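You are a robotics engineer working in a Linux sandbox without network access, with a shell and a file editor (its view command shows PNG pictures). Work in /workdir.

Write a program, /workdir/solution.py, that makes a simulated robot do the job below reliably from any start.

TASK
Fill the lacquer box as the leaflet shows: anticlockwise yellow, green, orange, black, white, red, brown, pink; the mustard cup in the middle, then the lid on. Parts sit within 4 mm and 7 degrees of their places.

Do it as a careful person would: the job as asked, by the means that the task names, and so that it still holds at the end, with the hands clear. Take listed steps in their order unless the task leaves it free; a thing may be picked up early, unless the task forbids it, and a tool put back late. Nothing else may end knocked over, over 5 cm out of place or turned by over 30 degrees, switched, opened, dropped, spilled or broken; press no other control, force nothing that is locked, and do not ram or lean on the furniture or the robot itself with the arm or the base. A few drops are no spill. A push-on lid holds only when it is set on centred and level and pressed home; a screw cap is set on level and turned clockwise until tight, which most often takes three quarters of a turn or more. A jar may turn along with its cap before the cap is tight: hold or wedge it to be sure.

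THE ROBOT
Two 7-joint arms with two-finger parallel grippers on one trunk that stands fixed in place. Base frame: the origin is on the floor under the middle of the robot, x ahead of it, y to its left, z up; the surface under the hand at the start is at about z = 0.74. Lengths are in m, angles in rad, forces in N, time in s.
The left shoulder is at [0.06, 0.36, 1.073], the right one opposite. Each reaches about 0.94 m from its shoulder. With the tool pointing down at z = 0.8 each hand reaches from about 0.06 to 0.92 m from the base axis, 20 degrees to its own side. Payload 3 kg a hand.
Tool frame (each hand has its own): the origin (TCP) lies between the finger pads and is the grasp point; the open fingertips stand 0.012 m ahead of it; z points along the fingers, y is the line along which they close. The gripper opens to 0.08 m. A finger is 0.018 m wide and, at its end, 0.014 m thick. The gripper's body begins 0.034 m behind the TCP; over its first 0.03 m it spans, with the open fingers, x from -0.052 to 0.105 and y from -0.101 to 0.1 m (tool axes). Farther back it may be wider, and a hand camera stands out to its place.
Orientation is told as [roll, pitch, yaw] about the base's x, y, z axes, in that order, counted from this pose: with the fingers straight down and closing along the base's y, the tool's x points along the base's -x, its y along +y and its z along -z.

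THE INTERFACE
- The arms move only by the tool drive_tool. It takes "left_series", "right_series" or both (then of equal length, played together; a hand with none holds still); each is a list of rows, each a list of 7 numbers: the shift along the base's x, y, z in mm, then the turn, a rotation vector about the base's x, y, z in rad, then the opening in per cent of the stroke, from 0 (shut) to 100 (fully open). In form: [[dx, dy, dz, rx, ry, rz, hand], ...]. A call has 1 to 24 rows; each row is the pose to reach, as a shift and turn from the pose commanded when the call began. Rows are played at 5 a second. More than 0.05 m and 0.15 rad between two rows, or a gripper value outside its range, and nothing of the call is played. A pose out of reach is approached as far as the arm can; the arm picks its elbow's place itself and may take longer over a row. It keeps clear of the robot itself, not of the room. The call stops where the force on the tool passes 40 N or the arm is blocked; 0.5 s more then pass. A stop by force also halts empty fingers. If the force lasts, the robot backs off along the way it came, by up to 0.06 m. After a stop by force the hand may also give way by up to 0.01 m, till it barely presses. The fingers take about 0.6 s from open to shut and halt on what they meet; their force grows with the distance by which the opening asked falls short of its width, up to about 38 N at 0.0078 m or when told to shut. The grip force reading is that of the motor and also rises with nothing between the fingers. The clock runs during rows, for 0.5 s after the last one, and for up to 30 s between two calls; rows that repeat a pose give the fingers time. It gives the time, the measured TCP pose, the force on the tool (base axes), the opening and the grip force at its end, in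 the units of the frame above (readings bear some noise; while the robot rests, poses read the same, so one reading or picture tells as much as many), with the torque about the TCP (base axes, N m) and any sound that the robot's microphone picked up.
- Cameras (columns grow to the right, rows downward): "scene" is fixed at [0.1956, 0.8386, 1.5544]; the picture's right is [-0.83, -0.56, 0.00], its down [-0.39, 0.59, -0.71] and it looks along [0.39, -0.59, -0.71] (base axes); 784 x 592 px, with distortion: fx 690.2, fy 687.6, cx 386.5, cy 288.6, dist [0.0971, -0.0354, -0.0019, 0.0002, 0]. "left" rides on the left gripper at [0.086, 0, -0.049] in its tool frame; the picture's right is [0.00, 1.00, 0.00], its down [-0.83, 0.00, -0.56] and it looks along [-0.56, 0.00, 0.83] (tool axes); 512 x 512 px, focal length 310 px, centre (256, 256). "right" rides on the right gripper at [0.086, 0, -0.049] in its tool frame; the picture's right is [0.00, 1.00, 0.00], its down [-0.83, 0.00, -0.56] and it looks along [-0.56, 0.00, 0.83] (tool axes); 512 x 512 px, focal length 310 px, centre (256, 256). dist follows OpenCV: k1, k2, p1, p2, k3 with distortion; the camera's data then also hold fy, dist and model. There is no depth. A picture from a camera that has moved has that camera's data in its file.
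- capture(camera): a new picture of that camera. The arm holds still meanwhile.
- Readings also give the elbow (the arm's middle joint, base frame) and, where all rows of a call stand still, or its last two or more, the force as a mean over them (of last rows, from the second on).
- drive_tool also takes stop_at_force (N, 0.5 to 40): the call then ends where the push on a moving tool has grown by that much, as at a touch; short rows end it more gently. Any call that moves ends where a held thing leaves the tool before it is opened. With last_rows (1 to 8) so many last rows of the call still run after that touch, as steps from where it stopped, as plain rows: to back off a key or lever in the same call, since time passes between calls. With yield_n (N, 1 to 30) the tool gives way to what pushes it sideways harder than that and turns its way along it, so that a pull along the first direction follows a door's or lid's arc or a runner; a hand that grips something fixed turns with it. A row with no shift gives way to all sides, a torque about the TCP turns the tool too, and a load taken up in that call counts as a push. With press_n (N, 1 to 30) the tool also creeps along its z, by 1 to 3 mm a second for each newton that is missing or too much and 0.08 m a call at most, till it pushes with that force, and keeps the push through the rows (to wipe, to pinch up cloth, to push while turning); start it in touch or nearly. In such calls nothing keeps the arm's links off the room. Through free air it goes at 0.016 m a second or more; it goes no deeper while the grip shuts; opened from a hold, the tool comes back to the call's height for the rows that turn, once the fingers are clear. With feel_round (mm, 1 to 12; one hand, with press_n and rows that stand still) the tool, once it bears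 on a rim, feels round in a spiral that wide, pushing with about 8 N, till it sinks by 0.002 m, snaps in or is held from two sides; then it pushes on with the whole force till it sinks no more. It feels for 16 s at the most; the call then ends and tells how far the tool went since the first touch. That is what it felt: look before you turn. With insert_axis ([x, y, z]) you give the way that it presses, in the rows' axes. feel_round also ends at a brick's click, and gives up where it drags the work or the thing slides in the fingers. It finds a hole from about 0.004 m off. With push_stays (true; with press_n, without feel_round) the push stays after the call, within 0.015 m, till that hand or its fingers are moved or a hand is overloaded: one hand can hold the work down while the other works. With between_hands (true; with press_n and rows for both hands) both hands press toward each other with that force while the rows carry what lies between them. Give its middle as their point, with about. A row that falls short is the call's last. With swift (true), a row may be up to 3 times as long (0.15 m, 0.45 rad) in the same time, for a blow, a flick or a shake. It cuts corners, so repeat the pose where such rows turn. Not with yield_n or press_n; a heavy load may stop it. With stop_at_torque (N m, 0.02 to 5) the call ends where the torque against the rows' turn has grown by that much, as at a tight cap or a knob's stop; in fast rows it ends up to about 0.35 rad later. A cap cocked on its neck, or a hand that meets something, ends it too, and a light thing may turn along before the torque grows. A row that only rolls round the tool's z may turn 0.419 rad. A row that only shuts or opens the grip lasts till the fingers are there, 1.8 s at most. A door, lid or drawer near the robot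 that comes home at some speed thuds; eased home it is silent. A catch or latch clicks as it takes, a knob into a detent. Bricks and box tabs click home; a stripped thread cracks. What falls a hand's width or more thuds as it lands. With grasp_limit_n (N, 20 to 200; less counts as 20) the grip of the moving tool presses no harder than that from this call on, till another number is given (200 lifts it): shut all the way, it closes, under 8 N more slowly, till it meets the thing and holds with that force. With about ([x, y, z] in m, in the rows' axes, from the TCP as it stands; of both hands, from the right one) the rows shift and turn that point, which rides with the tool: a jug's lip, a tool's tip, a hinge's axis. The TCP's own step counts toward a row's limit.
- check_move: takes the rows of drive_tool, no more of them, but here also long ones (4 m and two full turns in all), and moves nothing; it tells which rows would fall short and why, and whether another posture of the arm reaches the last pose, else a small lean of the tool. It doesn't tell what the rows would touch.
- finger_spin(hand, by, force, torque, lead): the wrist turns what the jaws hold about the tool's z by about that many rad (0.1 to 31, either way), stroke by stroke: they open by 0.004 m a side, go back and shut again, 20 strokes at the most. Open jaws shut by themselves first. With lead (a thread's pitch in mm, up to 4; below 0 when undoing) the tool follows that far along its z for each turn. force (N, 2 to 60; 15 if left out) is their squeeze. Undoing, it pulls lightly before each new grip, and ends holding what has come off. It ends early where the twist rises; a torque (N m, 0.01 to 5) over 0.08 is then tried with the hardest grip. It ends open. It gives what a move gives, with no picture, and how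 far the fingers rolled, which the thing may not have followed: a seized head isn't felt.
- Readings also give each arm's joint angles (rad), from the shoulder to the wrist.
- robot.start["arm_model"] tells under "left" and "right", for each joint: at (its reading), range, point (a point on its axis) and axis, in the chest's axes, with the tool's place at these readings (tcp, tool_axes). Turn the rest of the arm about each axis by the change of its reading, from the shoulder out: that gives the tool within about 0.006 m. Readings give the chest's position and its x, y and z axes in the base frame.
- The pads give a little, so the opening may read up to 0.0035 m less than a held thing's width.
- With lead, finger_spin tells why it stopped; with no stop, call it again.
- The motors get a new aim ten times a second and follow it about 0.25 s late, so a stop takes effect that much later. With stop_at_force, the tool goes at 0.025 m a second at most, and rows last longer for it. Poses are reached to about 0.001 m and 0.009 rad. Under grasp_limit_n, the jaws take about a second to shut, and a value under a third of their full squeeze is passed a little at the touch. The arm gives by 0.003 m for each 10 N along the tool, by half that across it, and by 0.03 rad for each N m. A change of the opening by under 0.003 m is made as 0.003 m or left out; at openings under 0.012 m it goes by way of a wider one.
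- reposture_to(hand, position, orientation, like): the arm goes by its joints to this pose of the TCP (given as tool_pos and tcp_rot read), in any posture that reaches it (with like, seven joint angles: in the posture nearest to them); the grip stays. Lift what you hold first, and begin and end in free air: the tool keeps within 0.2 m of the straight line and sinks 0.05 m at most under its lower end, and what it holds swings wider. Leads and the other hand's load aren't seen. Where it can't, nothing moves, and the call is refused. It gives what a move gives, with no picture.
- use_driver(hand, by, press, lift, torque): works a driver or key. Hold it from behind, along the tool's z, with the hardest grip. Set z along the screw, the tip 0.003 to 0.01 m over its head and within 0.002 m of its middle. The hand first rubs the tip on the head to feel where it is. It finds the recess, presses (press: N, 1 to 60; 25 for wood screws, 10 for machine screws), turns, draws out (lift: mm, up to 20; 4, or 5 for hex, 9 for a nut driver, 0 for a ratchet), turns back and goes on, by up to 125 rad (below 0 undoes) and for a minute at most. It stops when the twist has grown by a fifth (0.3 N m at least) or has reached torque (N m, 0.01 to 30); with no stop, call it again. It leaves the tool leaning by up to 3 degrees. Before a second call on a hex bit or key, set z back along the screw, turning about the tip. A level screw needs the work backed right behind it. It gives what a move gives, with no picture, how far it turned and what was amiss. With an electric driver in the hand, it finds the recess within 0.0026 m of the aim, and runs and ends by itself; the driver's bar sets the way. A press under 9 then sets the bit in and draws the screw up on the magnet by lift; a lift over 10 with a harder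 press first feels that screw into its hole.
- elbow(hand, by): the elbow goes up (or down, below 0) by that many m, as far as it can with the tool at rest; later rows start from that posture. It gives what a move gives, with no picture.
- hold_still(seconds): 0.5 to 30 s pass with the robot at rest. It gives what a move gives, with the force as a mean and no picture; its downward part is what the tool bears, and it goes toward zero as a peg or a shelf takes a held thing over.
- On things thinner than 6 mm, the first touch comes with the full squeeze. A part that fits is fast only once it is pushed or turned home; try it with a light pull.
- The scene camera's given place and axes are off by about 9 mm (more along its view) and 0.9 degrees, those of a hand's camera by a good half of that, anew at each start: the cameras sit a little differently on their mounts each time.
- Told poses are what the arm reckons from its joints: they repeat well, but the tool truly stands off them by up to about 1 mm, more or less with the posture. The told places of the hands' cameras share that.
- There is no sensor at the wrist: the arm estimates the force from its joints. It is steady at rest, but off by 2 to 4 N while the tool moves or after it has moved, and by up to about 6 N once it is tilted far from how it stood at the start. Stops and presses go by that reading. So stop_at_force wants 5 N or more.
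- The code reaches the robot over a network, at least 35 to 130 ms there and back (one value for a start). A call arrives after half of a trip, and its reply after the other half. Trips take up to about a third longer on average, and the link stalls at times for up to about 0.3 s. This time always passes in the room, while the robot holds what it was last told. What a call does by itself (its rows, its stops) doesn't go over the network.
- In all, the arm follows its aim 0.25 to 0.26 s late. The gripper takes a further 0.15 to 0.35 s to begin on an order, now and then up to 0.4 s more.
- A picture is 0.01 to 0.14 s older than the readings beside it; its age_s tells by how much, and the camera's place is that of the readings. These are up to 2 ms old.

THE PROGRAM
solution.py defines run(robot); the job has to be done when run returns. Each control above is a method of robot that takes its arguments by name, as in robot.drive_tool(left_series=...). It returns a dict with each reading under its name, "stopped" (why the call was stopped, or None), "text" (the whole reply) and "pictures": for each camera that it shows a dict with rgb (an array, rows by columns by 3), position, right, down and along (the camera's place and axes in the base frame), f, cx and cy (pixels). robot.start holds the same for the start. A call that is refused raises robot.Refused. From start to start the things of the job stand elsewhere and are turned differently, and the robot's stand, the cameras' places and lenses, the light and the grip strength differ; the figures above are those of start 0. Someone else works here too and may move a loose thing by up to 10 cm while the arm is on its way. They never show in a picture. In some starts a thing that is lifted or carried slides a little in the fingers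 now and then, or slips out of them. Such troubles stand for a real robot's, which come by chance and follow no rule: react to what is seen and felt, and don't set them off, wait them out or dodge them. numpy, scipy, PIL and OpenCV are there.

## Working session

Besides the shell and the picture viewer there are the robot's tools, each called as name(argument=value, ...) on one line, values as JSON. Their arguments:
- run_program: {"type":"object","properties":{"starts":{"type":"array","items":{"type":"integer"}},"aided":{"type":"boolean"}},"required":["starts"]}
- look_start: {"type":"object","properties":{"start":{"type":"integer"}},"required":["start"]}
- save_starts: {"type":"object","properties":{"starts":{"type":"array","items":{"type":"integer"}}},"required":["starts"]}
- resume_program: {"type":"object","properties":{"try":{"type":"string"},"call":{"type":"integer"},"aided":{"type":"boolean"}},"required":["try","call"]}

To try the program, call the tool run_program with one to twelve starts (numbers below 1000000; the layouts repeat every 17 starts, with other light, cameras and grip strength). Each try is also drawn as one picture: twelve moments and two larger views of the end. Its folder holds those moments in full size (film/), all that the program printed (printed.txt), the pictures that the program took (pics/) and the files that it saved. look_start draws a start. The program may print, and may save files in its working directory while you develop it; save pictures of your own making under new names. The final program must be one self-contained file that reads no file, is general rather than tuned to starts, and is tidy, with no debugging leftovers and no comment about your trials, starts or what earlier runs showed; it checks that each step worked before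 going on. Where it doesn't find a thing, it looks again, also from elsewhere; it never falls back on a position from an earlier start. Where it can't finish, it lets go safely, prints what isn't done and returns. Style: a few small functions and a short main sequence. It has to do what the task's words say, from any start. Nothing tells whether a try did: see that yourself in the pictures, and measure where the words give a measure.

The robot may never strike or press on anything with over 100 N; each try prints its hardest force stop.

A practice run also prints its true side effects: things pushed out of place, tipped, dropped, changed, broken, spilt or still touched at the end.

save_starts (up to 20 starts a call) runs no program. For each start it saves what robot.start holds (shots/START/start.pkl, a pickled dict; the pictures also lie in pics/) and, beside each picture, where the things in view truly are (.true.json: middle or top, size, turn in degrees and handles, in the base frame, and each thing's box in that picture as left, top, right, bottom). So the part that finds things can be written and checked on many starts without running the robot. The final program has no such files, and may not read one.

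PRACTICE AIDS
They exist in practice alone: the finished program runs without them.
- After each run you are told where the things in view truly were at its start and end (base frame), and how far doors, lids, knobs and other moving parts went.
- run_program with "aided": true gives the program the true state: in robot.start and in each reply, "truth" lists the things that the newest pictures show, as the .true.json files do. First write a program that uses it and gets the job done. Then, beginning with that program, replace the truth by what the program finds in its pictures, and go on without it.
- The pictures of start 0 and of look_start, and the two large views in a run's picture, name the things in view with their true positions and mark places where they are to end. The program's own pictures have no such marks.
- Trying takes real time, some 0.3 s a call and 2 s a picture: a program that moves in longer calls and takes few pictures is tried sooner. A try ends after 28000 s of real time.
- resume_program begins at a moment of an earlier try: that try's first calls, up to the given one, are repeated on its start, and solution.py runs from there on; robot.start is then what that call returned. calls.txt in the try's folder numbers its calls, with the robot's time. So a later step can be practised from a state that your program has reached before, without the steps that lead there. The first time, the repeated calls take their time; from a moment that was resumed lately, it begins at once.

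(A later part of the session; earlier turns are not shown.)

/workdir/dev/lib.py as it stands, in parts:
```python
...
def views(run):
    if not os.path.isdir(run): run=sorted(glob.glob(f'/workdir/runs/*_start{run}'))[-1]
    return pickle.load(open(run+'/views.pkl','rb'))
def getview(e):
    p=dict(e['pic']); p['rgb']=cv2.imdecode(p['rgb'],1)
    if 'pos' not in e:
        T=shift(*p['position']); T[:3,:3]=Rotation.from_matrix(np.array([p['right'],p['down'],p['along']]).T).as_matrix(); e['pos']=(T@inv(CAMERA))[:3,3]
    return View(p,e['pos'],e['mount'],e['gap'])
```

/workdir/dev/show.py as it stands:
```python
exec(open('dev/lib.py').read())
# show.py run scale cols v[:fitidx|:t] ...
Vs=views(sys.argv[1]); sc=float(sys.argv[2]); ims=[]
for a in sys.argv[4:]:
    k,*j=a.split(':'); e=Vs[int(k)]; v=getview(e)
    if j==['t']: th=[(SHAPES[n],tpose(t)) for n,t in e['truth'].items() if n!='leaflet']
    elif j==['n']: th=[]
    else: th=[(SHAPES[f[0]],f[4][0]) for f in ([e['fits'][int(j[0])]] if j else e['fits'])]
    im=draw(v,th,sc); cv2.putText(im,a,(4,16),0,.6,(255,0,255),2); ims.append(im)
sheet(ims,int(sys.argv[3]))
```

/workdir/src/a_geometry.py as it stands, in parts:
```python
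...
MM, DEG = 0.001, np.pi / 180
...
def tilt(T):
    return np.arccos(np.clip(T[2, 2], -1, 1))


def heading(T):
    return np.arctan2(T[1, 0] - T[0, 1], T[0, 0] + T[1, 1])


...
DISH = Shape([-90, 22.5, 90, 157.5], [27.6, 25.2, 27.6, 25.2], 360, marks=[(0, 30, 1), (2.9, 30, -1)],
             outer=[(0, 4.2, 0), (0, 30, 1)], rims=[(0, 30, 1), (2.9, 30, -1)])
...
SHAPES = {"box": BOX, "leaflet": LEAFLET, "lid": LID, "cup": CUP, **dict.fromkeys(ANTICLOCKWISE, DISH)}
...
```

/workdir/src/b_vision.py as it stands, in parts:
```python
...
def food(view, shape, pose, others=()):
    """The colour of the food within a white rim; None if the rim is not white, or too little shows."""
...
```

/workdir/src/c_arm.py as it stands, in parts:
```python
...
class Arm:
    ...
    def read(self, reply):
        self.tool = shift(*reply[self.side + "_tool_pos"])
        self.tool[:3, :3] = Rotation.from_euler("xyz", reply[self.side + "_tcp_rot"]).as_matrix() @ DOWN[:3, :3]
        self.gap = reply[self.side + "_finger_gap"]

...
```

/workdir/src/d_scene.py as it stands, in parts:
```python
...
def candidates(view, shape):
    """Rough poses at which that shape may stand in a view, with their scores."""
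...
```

```bash
cd /workdir && F='refresh.*v0\.[0-5]\|discover\|hover z\|found\|mount'; awk -F'[][ ]' '($2>=162 && $2<=200) || ($2>=265 && $2<=275) || ($2>=335 && $2<=345) || ($2>=415 && $2<=445)' runs/014_start15/log.txt | grep -v "$F" | cut -c1-210; echo;  awk -F'[][ ]' '($2>=115 && $2<=178)' runs/014_start7/log.txt | grep "PLAN\|lowered\|held\|call" | cut -c1-210
```

```text
[162 349s]  ANY [63, 64, 65] [0.442 0.256] 0.77 (441.4,256.0,765.9 y111.8 t90.5) [('white', 'err(0.3,-0.0,0.8 y-68.2 t90)')] [('white', [0.441, 0.241, 0.765], 90)]
[162 349s] PLAN white right cost 4.5 grip (13.0,-5.2,15.0 y-22.0 t90.0) open 0.080 hand (441.3,240.9,779.8 y89.8 t0.5) spot (441.2,242.3,759.4 y-30.0 t30.0)
[170 372s]   held white True gap 0.0588
[171 374s]   call right ['stopped in row 4 (right hand): the held thing left the tool; the commanded pose is now the measured one'] F [-0.8, -1.2, 14.8]
[172 375s]   move right False {} off (-10.2,1.0,2.2 y101.1 t50.2) F [-0.6, -0.7, 14.5]
[173 375s] EVENT slip white
[173 375s] EVENT deliver white
[173 375s] END white seated False (-18.3,335.9,48.6 y-29.3 t92.4)
[174 376s]   call right ['stopped in row 2 (right hand): the held thing left the tool; the commanded pose is now the measured one'] F [-0.7, -0.7, 1.7]
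[175 377s]   move right False {} off (20.7,692.1,-139.1 y70.8 t9.8) F [-2.4, -1.6, 0.8]
[182 395s]  ANY [70, 71, 72] [0.442 0.256] 0.77 (437.2,263.3,764.8 y93.0 t91.0) [('white', 'err(0.3,0.1,-0.5 y-68.0 t90)')] [('white', [0.432, 0.249, 0.765], 90)]
[182 395s] PLAN white right cost 4.5 grip (13.0,-5.2,15.0 y-22.0 t90.0) open 0.080 hand (432.3,248.8,778.5 y71.3 t1.1) spot (441.2,282.3,759.4 y-30.0 t30.0)
[190 420s]   held white True gap 0.0595
[192 425s]   held white True gap 0.0585
[193 428s]   lowered (-1.4,0.6,-1.3 y0.1 t0.2)
[196 431s]   v77 refresh white True q1.00 s0.75 v0.92 (445.1,284.8,739.5 y-7.9 t0.5) err(-0.1,-0.2,-0.5 y0.1 t0) 
[196 431s] END white seated False (10.6,332.8,-18.2 y-98.0 t0.4)
[196 431s] PLAN white left cost 0.0 grip (0.0,0.0,30.0 y0.0 t0.0) open 0.072 hand (444.8,284.8,769.5 y-7.9 t0.5) spot False
[199 440s]   v78 refresh white True q1.00 s0.86 v1.00 (445.2,285.2,739.3 y-7.9 t0.3) err(0.1,0.2,-0.7 y0.1 t0) 
[266 565s]   v102 refresh black True q1.00 s0.87 v0.86 (757.2,223.9,758.7 y45.6 t0.1) err(0.2,-0.1,-0.3 y-0.4 t0) 
[266 565s] END black seated True (0.1,-0.2,0.1 y-0.0 t0.1)
[266 565s] PLAN red right cost 0.0 grip (0.0,0.0,30.0 y180.0 t0.0) open 0.072 hand (712.0,-154.8,777.8 y1.0 t13.7) spot (445.2,80.0,740.0 y-180.0 t0.0)
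[269 573s]   v103 refresh red True q0.74 s0.55 v1.00 (713.9,-147.8,744.0 y-179.6 t12.1) err(-0.2,-1.0,-4.3 y-113.6 t12) 
[271 575s]   v104 refresh red True q0.73 s0.58 v1.00 (714.0,-147.4,744.4 y-179.3 t12.3) err(0.1,-0.6,-4.0 y-113.3 t12) 
[272 578s]   call right ['stopped in row 10 (right hand): the force on the tool changed by as much as was asked; the commanded pose now '] F [-0.9, -0.7, 2.7]
[273 580s]   move right False {'stride': 0.003, 'stop_at_force': 8} off (-0.1,-0.2,15.6 y-0.0 t0.3) F [-0.5, -0.1, 1.5]
[273 580s] EVENT approach red
[273 580s] END red seated False (-301.7,368.0,-14.4 y45.2 t12.4)
[275 582s] PLAN red right cost 0.0 grip (0.0,0.0,30.0 y0.0 t0.0) open 0.072 hand (715.0,-153.5,777.1 y-67.1 t11.9) spot (445.2,80.0,740.0 y0.0 t0.0)
[337 711s]   v127 refresh red True q1.00 s0.85 v0.87 (757.6,325.7,759.5 y134.9 t0.1) err(-0.4,0.7,0.5 y-0.1 t0) 
[337 711s] END red seated True (-0.7,-0.4,0.2 y-0.1 t0.1)
[337 711s] PLAN pink left cost 2.2 grip (0.0,0.0,30.0 y180.0 t18.0) open 0.072 hand (822.5,2.6,778.5 y-180.0 t18.3) spot False
[338 715s]   call left [] F [0.1, 0.4, 0.0]
[338 715s]   move left False {} off (8.5,-65.6,15.5 y27.8 t3.6) F [0.1, 0.4, 0.0]
[338 715s] EVENT approach pink
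[338 715s] END pink seated False (109.4,347.9,-10.6 y135.0 t0.4)
[338 715s] PLAN pink left cost 2.2 grip (0.0,0.0,30.0 y180.0 t18.0) open 0.072 hand (822.5,2.6,778.5 y-180.0 t18.3) spot False
[339 716s]   call left [] F [-0.3, 0.3, -0.4]
[339 716s]   move left False {} off (8.4,-65.3,15.4 y27.3 t3.5) F [-0.3, 0.3, -0.4]
[339 716s] EVENT approach pink
[339 716s] END pink seated False (109.4,347.9,-10.6 y135.0 t0.4)
[339 716s] PLAN pink left cost 2.2 grip (0.0,0.0,30.0 y180.0 t18.0) open 0.072 hand (822.5,2.6,778.5 y-180.0 t18.3) spot False
[340 718s]   call left [] F [-0.3, 0.2, -0.5]
[340 718s]   move left False {} off (8.4,-65.2,15.4 y27.3 t3.5) F [-0.3, 0.2, -0.5]
[340 718s] EVENT approach pink
[340 718s] END pink seated False (109.4,347.9,-10.6 y135.0 t0.4)
[340 718s] PLAN pink left cost 2.2 grip (0.0,0.0,30.0 y0.0 t18.0) open 0.072 hand (822.5,2.6,778.5 y0.0 t18.3) spot (445.5,160.0,740.0 y0.0 t0.0)
[341 719s]   call left [] F [0.3, 0.4, 0.3]
[341 719s]   move left False {} off (-8.5,65.3,15.4 y-150.1 t3.3) F [0.3, 0.4, 0.3]
[341 719s] EVENT approach pink
[341 719s] END pink seated False (109.4,347.9,-10.6 y135.0 t0.4)
[341 719s] PLAN pink right cost 3.0 grip (0.0,0.0,30.0 y0.0 t24.0) open 0.072 hand (822.5,2.6,778.5 y0.0 t24.3) spot (445.5,160.0,740.0 y0.0 t0.0)
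[344 730s]   v128 refresh pink True q0.99 s0.87 v1.00 (822.7,2.0,748.0 y-0.1 t0.3) err(0.7,-1.0,-1.0 y-0.1 t0) 
[415 866s]  ANY [154, 155, 156] [0.699 0.145] 0.76 (669.7,102.5,778.3 y-157.2 t178.3) [('pink', 'err(1.2,-0.5,-0.7 y-123.2 t180)')] [('pink', [0.669, 0.103, 0.764], 180)]
[415 866s] PLAN pink right cost 7.1 grip (0.0,0.0,9.0 y0.0 t160.0) open 0.080 hand (670.0,102.5,769.3 y146.8 t18.5) spot (436.7,360.0,783.3 y180.0 t100.0)
[423 891s]   held pink True gap 0.0551
[425 895s]   held pink True gap 0.0547
[426 899s]   lowered (0.4,-0.3,0.4 y0.3 t0.2)
[429 902s] END pink seated False (129.4,-177.7,24.5 y-44.7 t99.8)
[437 922s] PLAN pink left cost 0.0 grip (0.0,0.0,30.0 y0.0 t0.0) open 0.072 hand (711.4,212.1,789.6 y0.3 t0.0) spot False
[439 927s] EVENT approach pink
[439 927s] END pink seated False (40.0,121.0,0.4 y135.3 t0.1)
[445 938s]  ANY [166, 167, 168] [0.711 0.212] 0.5 (654.2,217.6,785.6 y-44.8 t11.0) [('green', 'err(-1.8,-2.7,26.4 y0.2 t0)')] [('pink', [0.452, 0.364, 0.765], 90)]

[115 226s] PLAN brown left cost 9.2 grip (0.0,0.0,9.0 y11.0 t170.0) open 0.066 hand (457.7,100.7,766.5 y-141.6 t13.0) spot (403.6,120.0,786.6 y0.0 t110.0)
[123 254s]   held brown True gap 0.0594
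[126 261s]   held brown True gap 0.0594
[127 264s]   lowered (1.2,0.3,-0.9 y-0.4 t0.3)
[136 283s] PLAN brown right cost 7.7 grip (0.0,0.0,9.0 y0.0 t170.0) open 0.080 hand (369.6,127.3,760.5 y-22.2 t10.0) spot (403.6,120.0,786.6 y0.0 t110.0)
[144 308s]   held brown True gap 0.0546
[146 311s]   held brown True gap 0.0546
[147 314s]   lowered (-1.3,0.3,0.8 y0.4 t0.1)
[157 336s] PLAN brown right cost 7.7 grip (0.0,0.0,9.0 y0.0 t170.0) open 0.080 hand (362.5,120.0,760.2 y-14.4 t9.1) spot (403.6,120.0,786.6 y0.0 t110.0)
[165 360s]   held brown True gap 0.0548
[167 364s]   held brown True gap 0.0548
[168 367s]   lowered (-0.7,-0.2,1.0 y0.1 t0.2)
[178 387s] PLAN brown right cost 4.5 grip (13.0,-5.2,15.0 y-22.0 t90.0) open 0.080 hand (402.6,126.7,777.2 y3.6 t1.2) spot (390.5,120.0,759.4 y0.0 t30.0)
```

```bash
cd /workdir && grep -n "red" runs/014_start15/log.txt | head -8 | cut -c1-200; grep -n "red" runs/013_start15/log.txt | head -4 | cut -c1-200; awk -F'[][ ]' '($2>=429 && $2<=439)' runs/014_start15/log.txt | cut -c1-200; ls runs/014_start15; sed -n '169,176p;338,340p' runs/014_start15/calls.txt | cut -c1-420
```

```text
8:[23 39s]  v8 discover left: ['black', 'brown', 'green', 'lid', 'orange', 'red', 'white', 'yellow']
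11:[25 46s]  v9 discover left: ['black', 'brown', 'green', 'orange', 'red', 'white', 'yellow']
15:[28 56s]       found red (712.4,-147.7,748.7 y-179.0 t13.7) err(-1.8,-1.2,0.3 y-113.0 t12)
49:[61 134s]   lowered (-0.1,-0.7,-0.3 y-0.1 t0.1)
74:[92 204s]   lowered (-0.8,1.4,0.2 y-0.2 t0.2)
82:[109 246s]   call left ['stopped in row 4 (left hand): the held thing left the tool; the commanded pose is now the measured one'] F [1.6, -0.2, 0.0]
98:[123 271s]   lowered (-0.4,-0.0,-0.0 y-0.3 t0.2)
119:[153 331s]   lowered (-0.5,-0.0,-0.6 y-0.3 t0.2)
8:[23 38s]  v8 discover left: ['black', 'brown', 'green', 'lid', 'orange', 'red', 'white', 'yellow']
11:[25 45s]  v9 discover left: ['black', 'brown', 'green', 'orange', 'red', 'white', 'yellow']
17:[28 54s]       found red (713.4,-145.6,749.7 y-66.4 t13.0) err(-0.8,1.0,1.3 y-0.4 t12)
32:[45 94s]   call left ['stopped in row 4 (left hand): the held thing left the tool; the commanded pose is now the measured one'] F [0.7, -0.7, 0.1]
[429 902s] END pink seated False (129.4,-177.7,24.5 y-44.7 t99.8)
[433 912s]  v162 discover left: ['pink']
[435 916s]  v163 discover left: ['pink']
[437 922s]  v164 discover left: []
[437 922s]       found pink (711.4,212.1,759.6 y0.3 t0.0) err(259.4,-151.9,9.6 y84.3 t90)
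[437 922s] PLAN pink left cost 0.0 grip (0.0,0.0,30.0 y0.0 t0.0) open 0.072 hand (711.4,212.1,789.6 y0.3 t0.0) spot False
[439 927s]   v165 refresh pink False q0.86 s0.62 v0.47 (697.0,200.5,751.0 y-0.5 t3.4) err(245.5,-164.3,1.0 y83.5 t90) 
[439 927s] EVENT approach pink
[439 927s] END pink seated False (40.0,121.0,0.4 y135.3 t0.1)
calls.txt
film
film.png
log.txt
pics
printed.txt
solution.py
views.pkl
169 366.3 s drive_tool
170 366.4 s capture
171 369.8 s drive_tool
172 371.6 s drive_tool
173 371.7 s capture
174 373.7 s drive_tool
175 375.1 s drive_tool
176 375.2 s capture
338 703.7 s capture
339 707.7 s drive_tool
340 709.3 s drive_tool
```

```bash
cd /workdir && cat > dev/t15.py <<'E'
exec(open('dev/lib.py').read())
def _p(T): return f"({T[0,3]*1e3:.1f},{T[1,3]*1e3:.1f},{T[2,3]*1e3:.1f} y{heading(T)/DEG:.1f} t{tilt(T)/DEG:.1f})"
Vs=views('runs/014_start15')
for k,c in (10,(.714,-.15)),(11,(.714,-.15)),(164,(.711,.212)):
    v=getview(Vs[k])
    for key,guess,box,oth,r in Vs[k]['fits']:
        if norm(guess[:2,3]-c)<0.03:
            oth=[(SHAPES[a],b) for a,b in oth]
            print(k,_p(guess),'->',_p(r[0]),np.round(r[1:],2),food(v,DISH,r[0],oth))
    print([(round(float(s),2),_p(g)) for s,g in candidates(v,DISH) if norm(g[:2,3]-c)<0.04])
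E
python3 dev/t15.py; python3 dev/show.py runs/014_start15 1 3 10 164 104 68:n 69:n 70:n
```

```text
10 (712.6,-159.4,746.0 y180.0 t0.0) -> (712.4,-147.7,748.7 y-179.0 t13.7) [0.83 0.8  0.59] red
[(0.45, '(712.6,-159.4,746.0 y180.0 t0.0)')]
11 (714.8,-152.8,746.0 y-72.0 t0.0) -> (715.3,-147.1,746.5 y-66.9 t12.0) [0.99 0.4  0.83] None
11 (707.0,-134.3,746.0 y114.0 t0.0) -> (707.5,-128.1,747.1 y109.9 t3.6) [0.19 0.47 0.1 ] white
11 (692.2,-169.4,746.0 y-138.0 t0.0) -> (694.3,-165.3,748.8 y-137.9 t0.0) [0.37 0.7  0.21] pink
[(0.73, '(714.8,-152.8,746.0 y-72.0 t0.0)'), (0.35, '(707.0,-134.3,746.0 y114.0 t0.0)'), (0.3, '(692.2,-169.4,746.0 y-138.0 t0.0)')]
164 (687.2,195.6,746.0 y138.0 t0.0) -> (689.1,200.1,747.6 y136.6 t11.1) [0.89 0.28 0.64] None
164 (717.9,195.8,746.0 y-114.0 t0.0) -> (722.9,198.7,747.9 y-112.1 t4.3) [1.   0.26 0.95] black
164 (699.9,215.9,746.0 y0.0 t0.0) -> (711.4,212.1,759.6 y0.3 t0.0) [0.83 0.67 0.7 ] pink
[(0.45, '(687.2,195.6,746.0 y138.0 t0.0)'), (0.43, '(717.9,195.8,746.0 y-114.0 t0.0)'), (0.38, '(699.9,215.9,746.0 y0.0 t0.0)')]
```

View /workdir/pics/a.png

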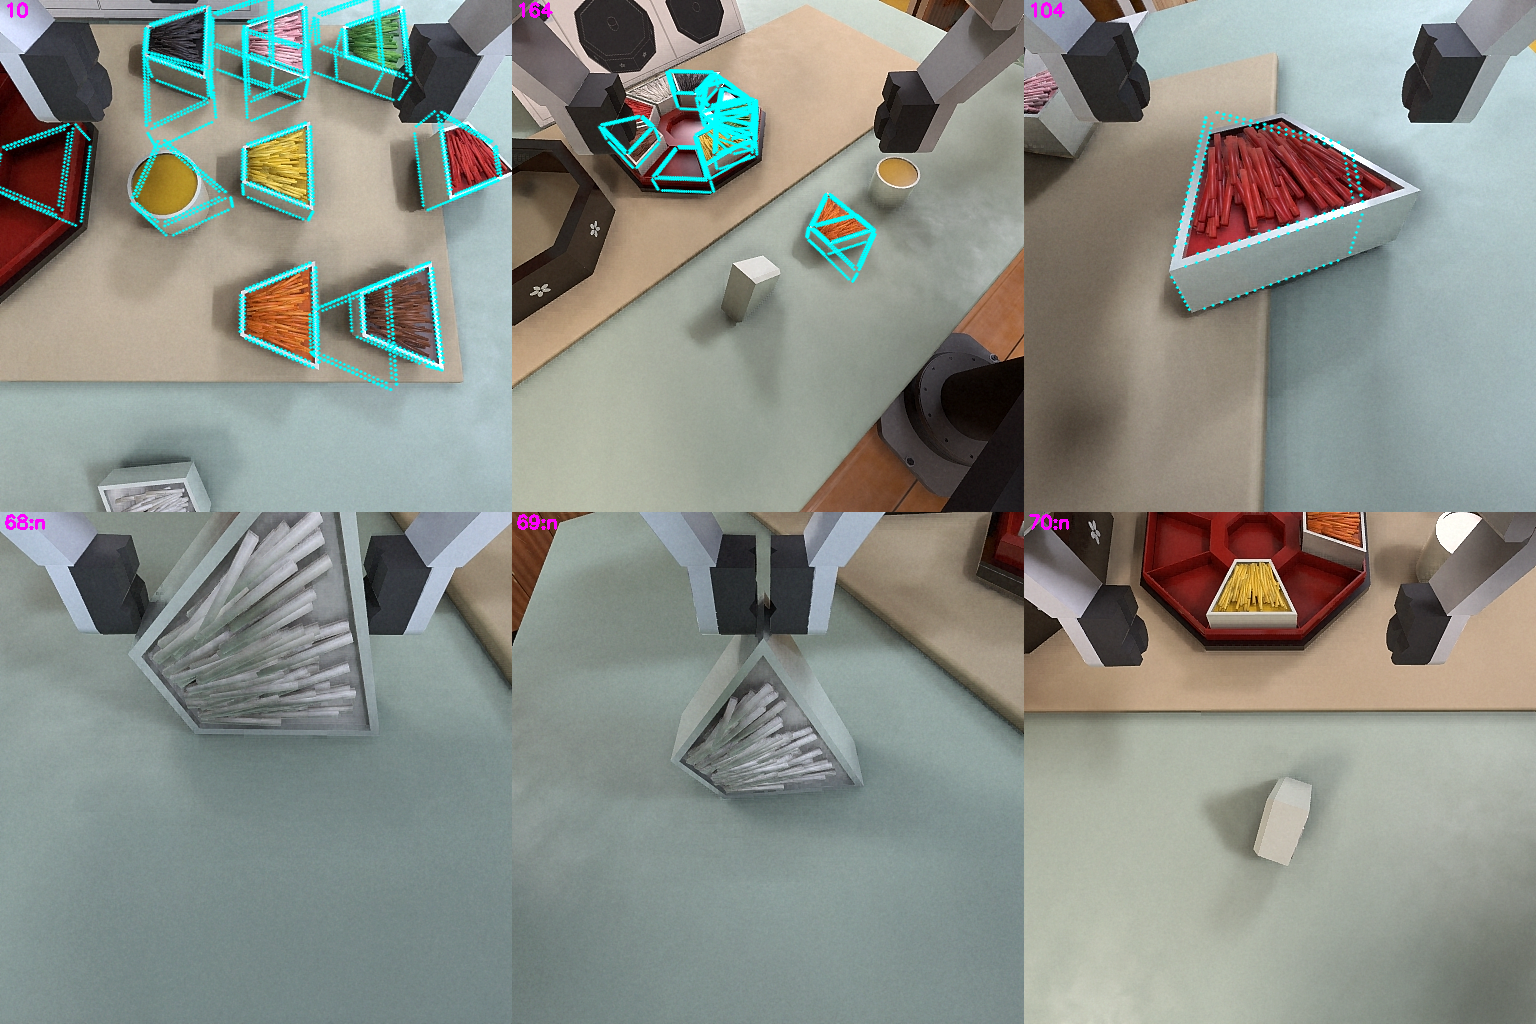

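```bash
cd /workdir; wc -l src/*.py; cat dev/build.sh; cat src/a_geometry.py
```

```text
  145 src/a_geometry.py
  266 src/b_vision.py
  125 src/b_wfallen.py
  186 src/c_arm.py
  137 src/d_scene.py
  339 src/e_job.py
 1198 total
cd /workdir; if [ "$1" = final ]; then cat src/*.py > solution.py; else cat src/*.py dev/tail.py $1 > solution.py; fi; python3 -c "import solution" && wc -l solution.py
"""Fill the lacquer box as its leaflet shows, and put the lid on.

Things are found by fitting their edges in the pictures of the hand cameras. The left
arm sets every part in; what it cannot take squarely is first moved to a free spot.
Lengths are in metres, angles in radians, poses are 4 x 4 matrices.
"""
from collections import namedtuple
from contextlib import suppress
from functools import lru_cache
from itertools import product
from operator import attrgetter

import cv2
import numpy as np
from numpy.linalg import inv, norm
from scipy.spatial.transform import Rotation

MM, DEG = 0.001, np.pi / 180
TABLE, BOARD = 0.740, 0.749


# ---------------------------------------------------------------- geometry

def shift(x=0.0, y=0.0, z=0.0):
    T = np.eye(4)
    T[:3, 3] = x, y, z
    return T


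def turn(x=0.0, y=0.0, z=0.0):
    T = np.eye(4)
    T[:3, :3] = Rotation.from_rotvec([x, y, z]).as_matrix()
    return T


def raised(pose, by):
    return shift(z=by) @ pose


def apply(T, points):
    return np.asarray(points) @ T[:3, :3].T + T[:3, 3]


def rotvec(T):
    return Rotation.from_matrix(T[:3, :3]).as_rotvec()


def tilt(T):
    return np.arccos(np.clip(T[2, 2], -1, 1))


def heading(T):
    return np.arctan2(T[1, 0] - T[0, 1], T[0, 0] + T[1, 1])


def wrap(angle, period=2 * np.pi):
    return (angle + period / 2) % period - period / 2


def apart(A, B):
    return norm(A[:2, 3] - B[:2, 3])


class Shape:
    """An upright prism, given by its sides' directions and distances, alike every `period` (degrees, mm).

    Its edges are rings (inset, height, sign). Sign 1 means paler inside the ring, -1 darker, 0 either.
    `rims` always show; of `outer` the outermost shows, of `inner` the innermost. `marks` are searched for.
    """

    def __init__(self, angles, distances, period, marks, outer, rims=(), inner=()):
        angles = np.array(angles) * DEG
        self.normals = np.c_[np.cos(angles), np.sin(angles), 0 * angles]
        self.distances = np.broadcast_to(distances, angles.shape) * MM
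        self.marks, self.outer, self.rims, self.inner = (
            np.reshape(rings, (-1, 3)) * [MM, MM, 1] for rings in (marks, outer, rims, inner))
        self.height, self.period = self.outer[:, 1].max(), period * DEG
        self.planes = np.r_[np.c_[self.normals, -self.distances], [[0, 0, 1, -self.height], [0, 0, -1, 0]]]

    def ring(self, inset, height):
        """The sides of a ring, as pairs of corners running anticlockwise."""
        n, d = self.normals[:, :2], self.distances - inset
        corners = np.linalg.solve(np.stack([np.roll(n, 1, 0), n], 1), np.c_[np.roll(d, 1), d][..., None])
        corners = np.c_[corners[..., 0], np.full(len(n), height)]
        return np.stack([corners, np.roll(corners, -1, 0)], 1)

    @lru_cache
    def corners(self):
        return np.r_[self.ring(0, 0)[:, 0], self.ring(0, self.height)[:, 0]]

    def edges(self, eye):
        """The segments that show from `eye`, with their signs."""
        segments, signs = [], []
        for rings, way in [(self.outer, 1), (self.inner, -1)] + [(rim[None], 1) for rim in self.rims]:
            if len(rings):
                out = (self.distances - self.normals @ eye)[:, None] - rings[:, 0]
                chosen = (way * out / (eye[2] - rings[:, 1])).argmax(1)
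                segments.append(np.array([self.ring(*ring[:2]) for ring in rings])[chosen, np.arange(len(chosen))])
                signs.append(rings[chosen, 2])
        if len(self.outer) > 1:
            facing = self.normals @ eye > self.distances
            flanks = facing != np.roll(facing, 1)
            segments.append(np.stack([self.ring(*ring[:2])[flanks, 0] for ring in self.outer[:2]], 1))
            signs.append(np.zeros(len(segments[-1])))
        return np.concatenate(segments), np.concatenate(signs)

    def distance(self, points):
        """How far points lie outside the prism, at least."""
        return (points @ self.planes[:, :3].T + self.planes[:, 3]).max(-1)

    def hides(self, eye, points, margin=1.5 * MM):
        """Which of the points lie behind or in the prism, seen from `eye`."""
        start = self.planes[:, :3] @ eye + self.planes[:, 3] - margin
        rate = (points - eye) @ self.planes[:, :3].T + 1e-12
        enter = np.where(rate < 0, -start / rate, 0).max(1)
        leave = np.where(rate > 0, -start / rate, 1).min(1)
        return np.maximum(enter, 0) < np.minimum(leave, 1)


OCTAGON = np.arange(8) * 45
DISH = Shape([-90, 22.5, 90, 157.5], [27.6, 25.2, 27.6, 25.2], 360, marks=[(0, 30, 1), (2.9, 30, -1)],
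             outer=[(0, 4.2, 0), (0, 30, 1)], rims=[(0, 30, 1), (2.9, 30, -1)])
CUP = Shape(np.arange(24) * 15, 26.9, 1, marks=[(0, 46, 1), (3, 46, -1)],
            outer=[(0, 4.2, 0), (0, 46, 1)], rims=[(0, 46, 1), (3, 46, -1)])
BOX = Shape(OCTAGON, 112, 45, marks=[(0, 11, -1)], rims=[(68.8, 21.7, 0), (82.7, 21.7, 0)],
            outer=[(0, 4.1, -1), (0, 11.15, -1), (4.2, 18.3, -1), (8.4, 23.3, -1)])
LID = Shape(OCTAGON, 112, 45, marks=[(0, 54, -1)], rims=[(0, 54, 0), (16, 54, 0)],
            outer=[(0, 0, 0), (0, 54, 0)], inner=[(5.3, 0, 0), (16, 54, 0)])
LEAFLET = Shape([0, 90, 180, 270], [153, 210, 153, 210], 360, marks=[(0, 60, 0)], outer=[(0, 60, 0)])

ANTICLOCKWISE = ["yellow", "green", "orange", "black", "white", "red", "brown", "pink"]
STEPS = ANTICLOCKWISE[0::2] + ANTICLOCKWISE[1::2] + ["cup", "lid"]  # the leaflet's order
SHAPES = {"box": BOX, "leaflet": LEAFLET, "lid": LID, "cup": CUP, **dict.fromkeys(ANTICLOCKWISE, DISH)}
FOODS = {  # square roots of red, green and blue, as shares of the white rim's
    "yellow": (0.96, 0.85, 0.51), "green": (0.58, 0.74, 0.51), "orange": (0.92, 0.64, 0.42),
    "black": (0.48, 0.45, 0.45), "white": (0.94, 0.92, 0.92), "red": (0.84, 0.45, 0.43),
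    "brown": (0.67, 0.53, 0.46), "pink": (0.96, 0.81, 0.83)}


def seat(name, box):
    """Where a part belongs. The box's x axis points away from the robot, and yellow faces the robot."""
    floor = box @ shift(z=(12 if name == "lid" else 10) * MM)
    if name not in ANTICLOCKWISE:
        return floor
    return floor @ turn(z=(45 * ANTICLOCKWISE.index(name) - 90) * DEG) @ shift(y=-72.6 * MM)
```

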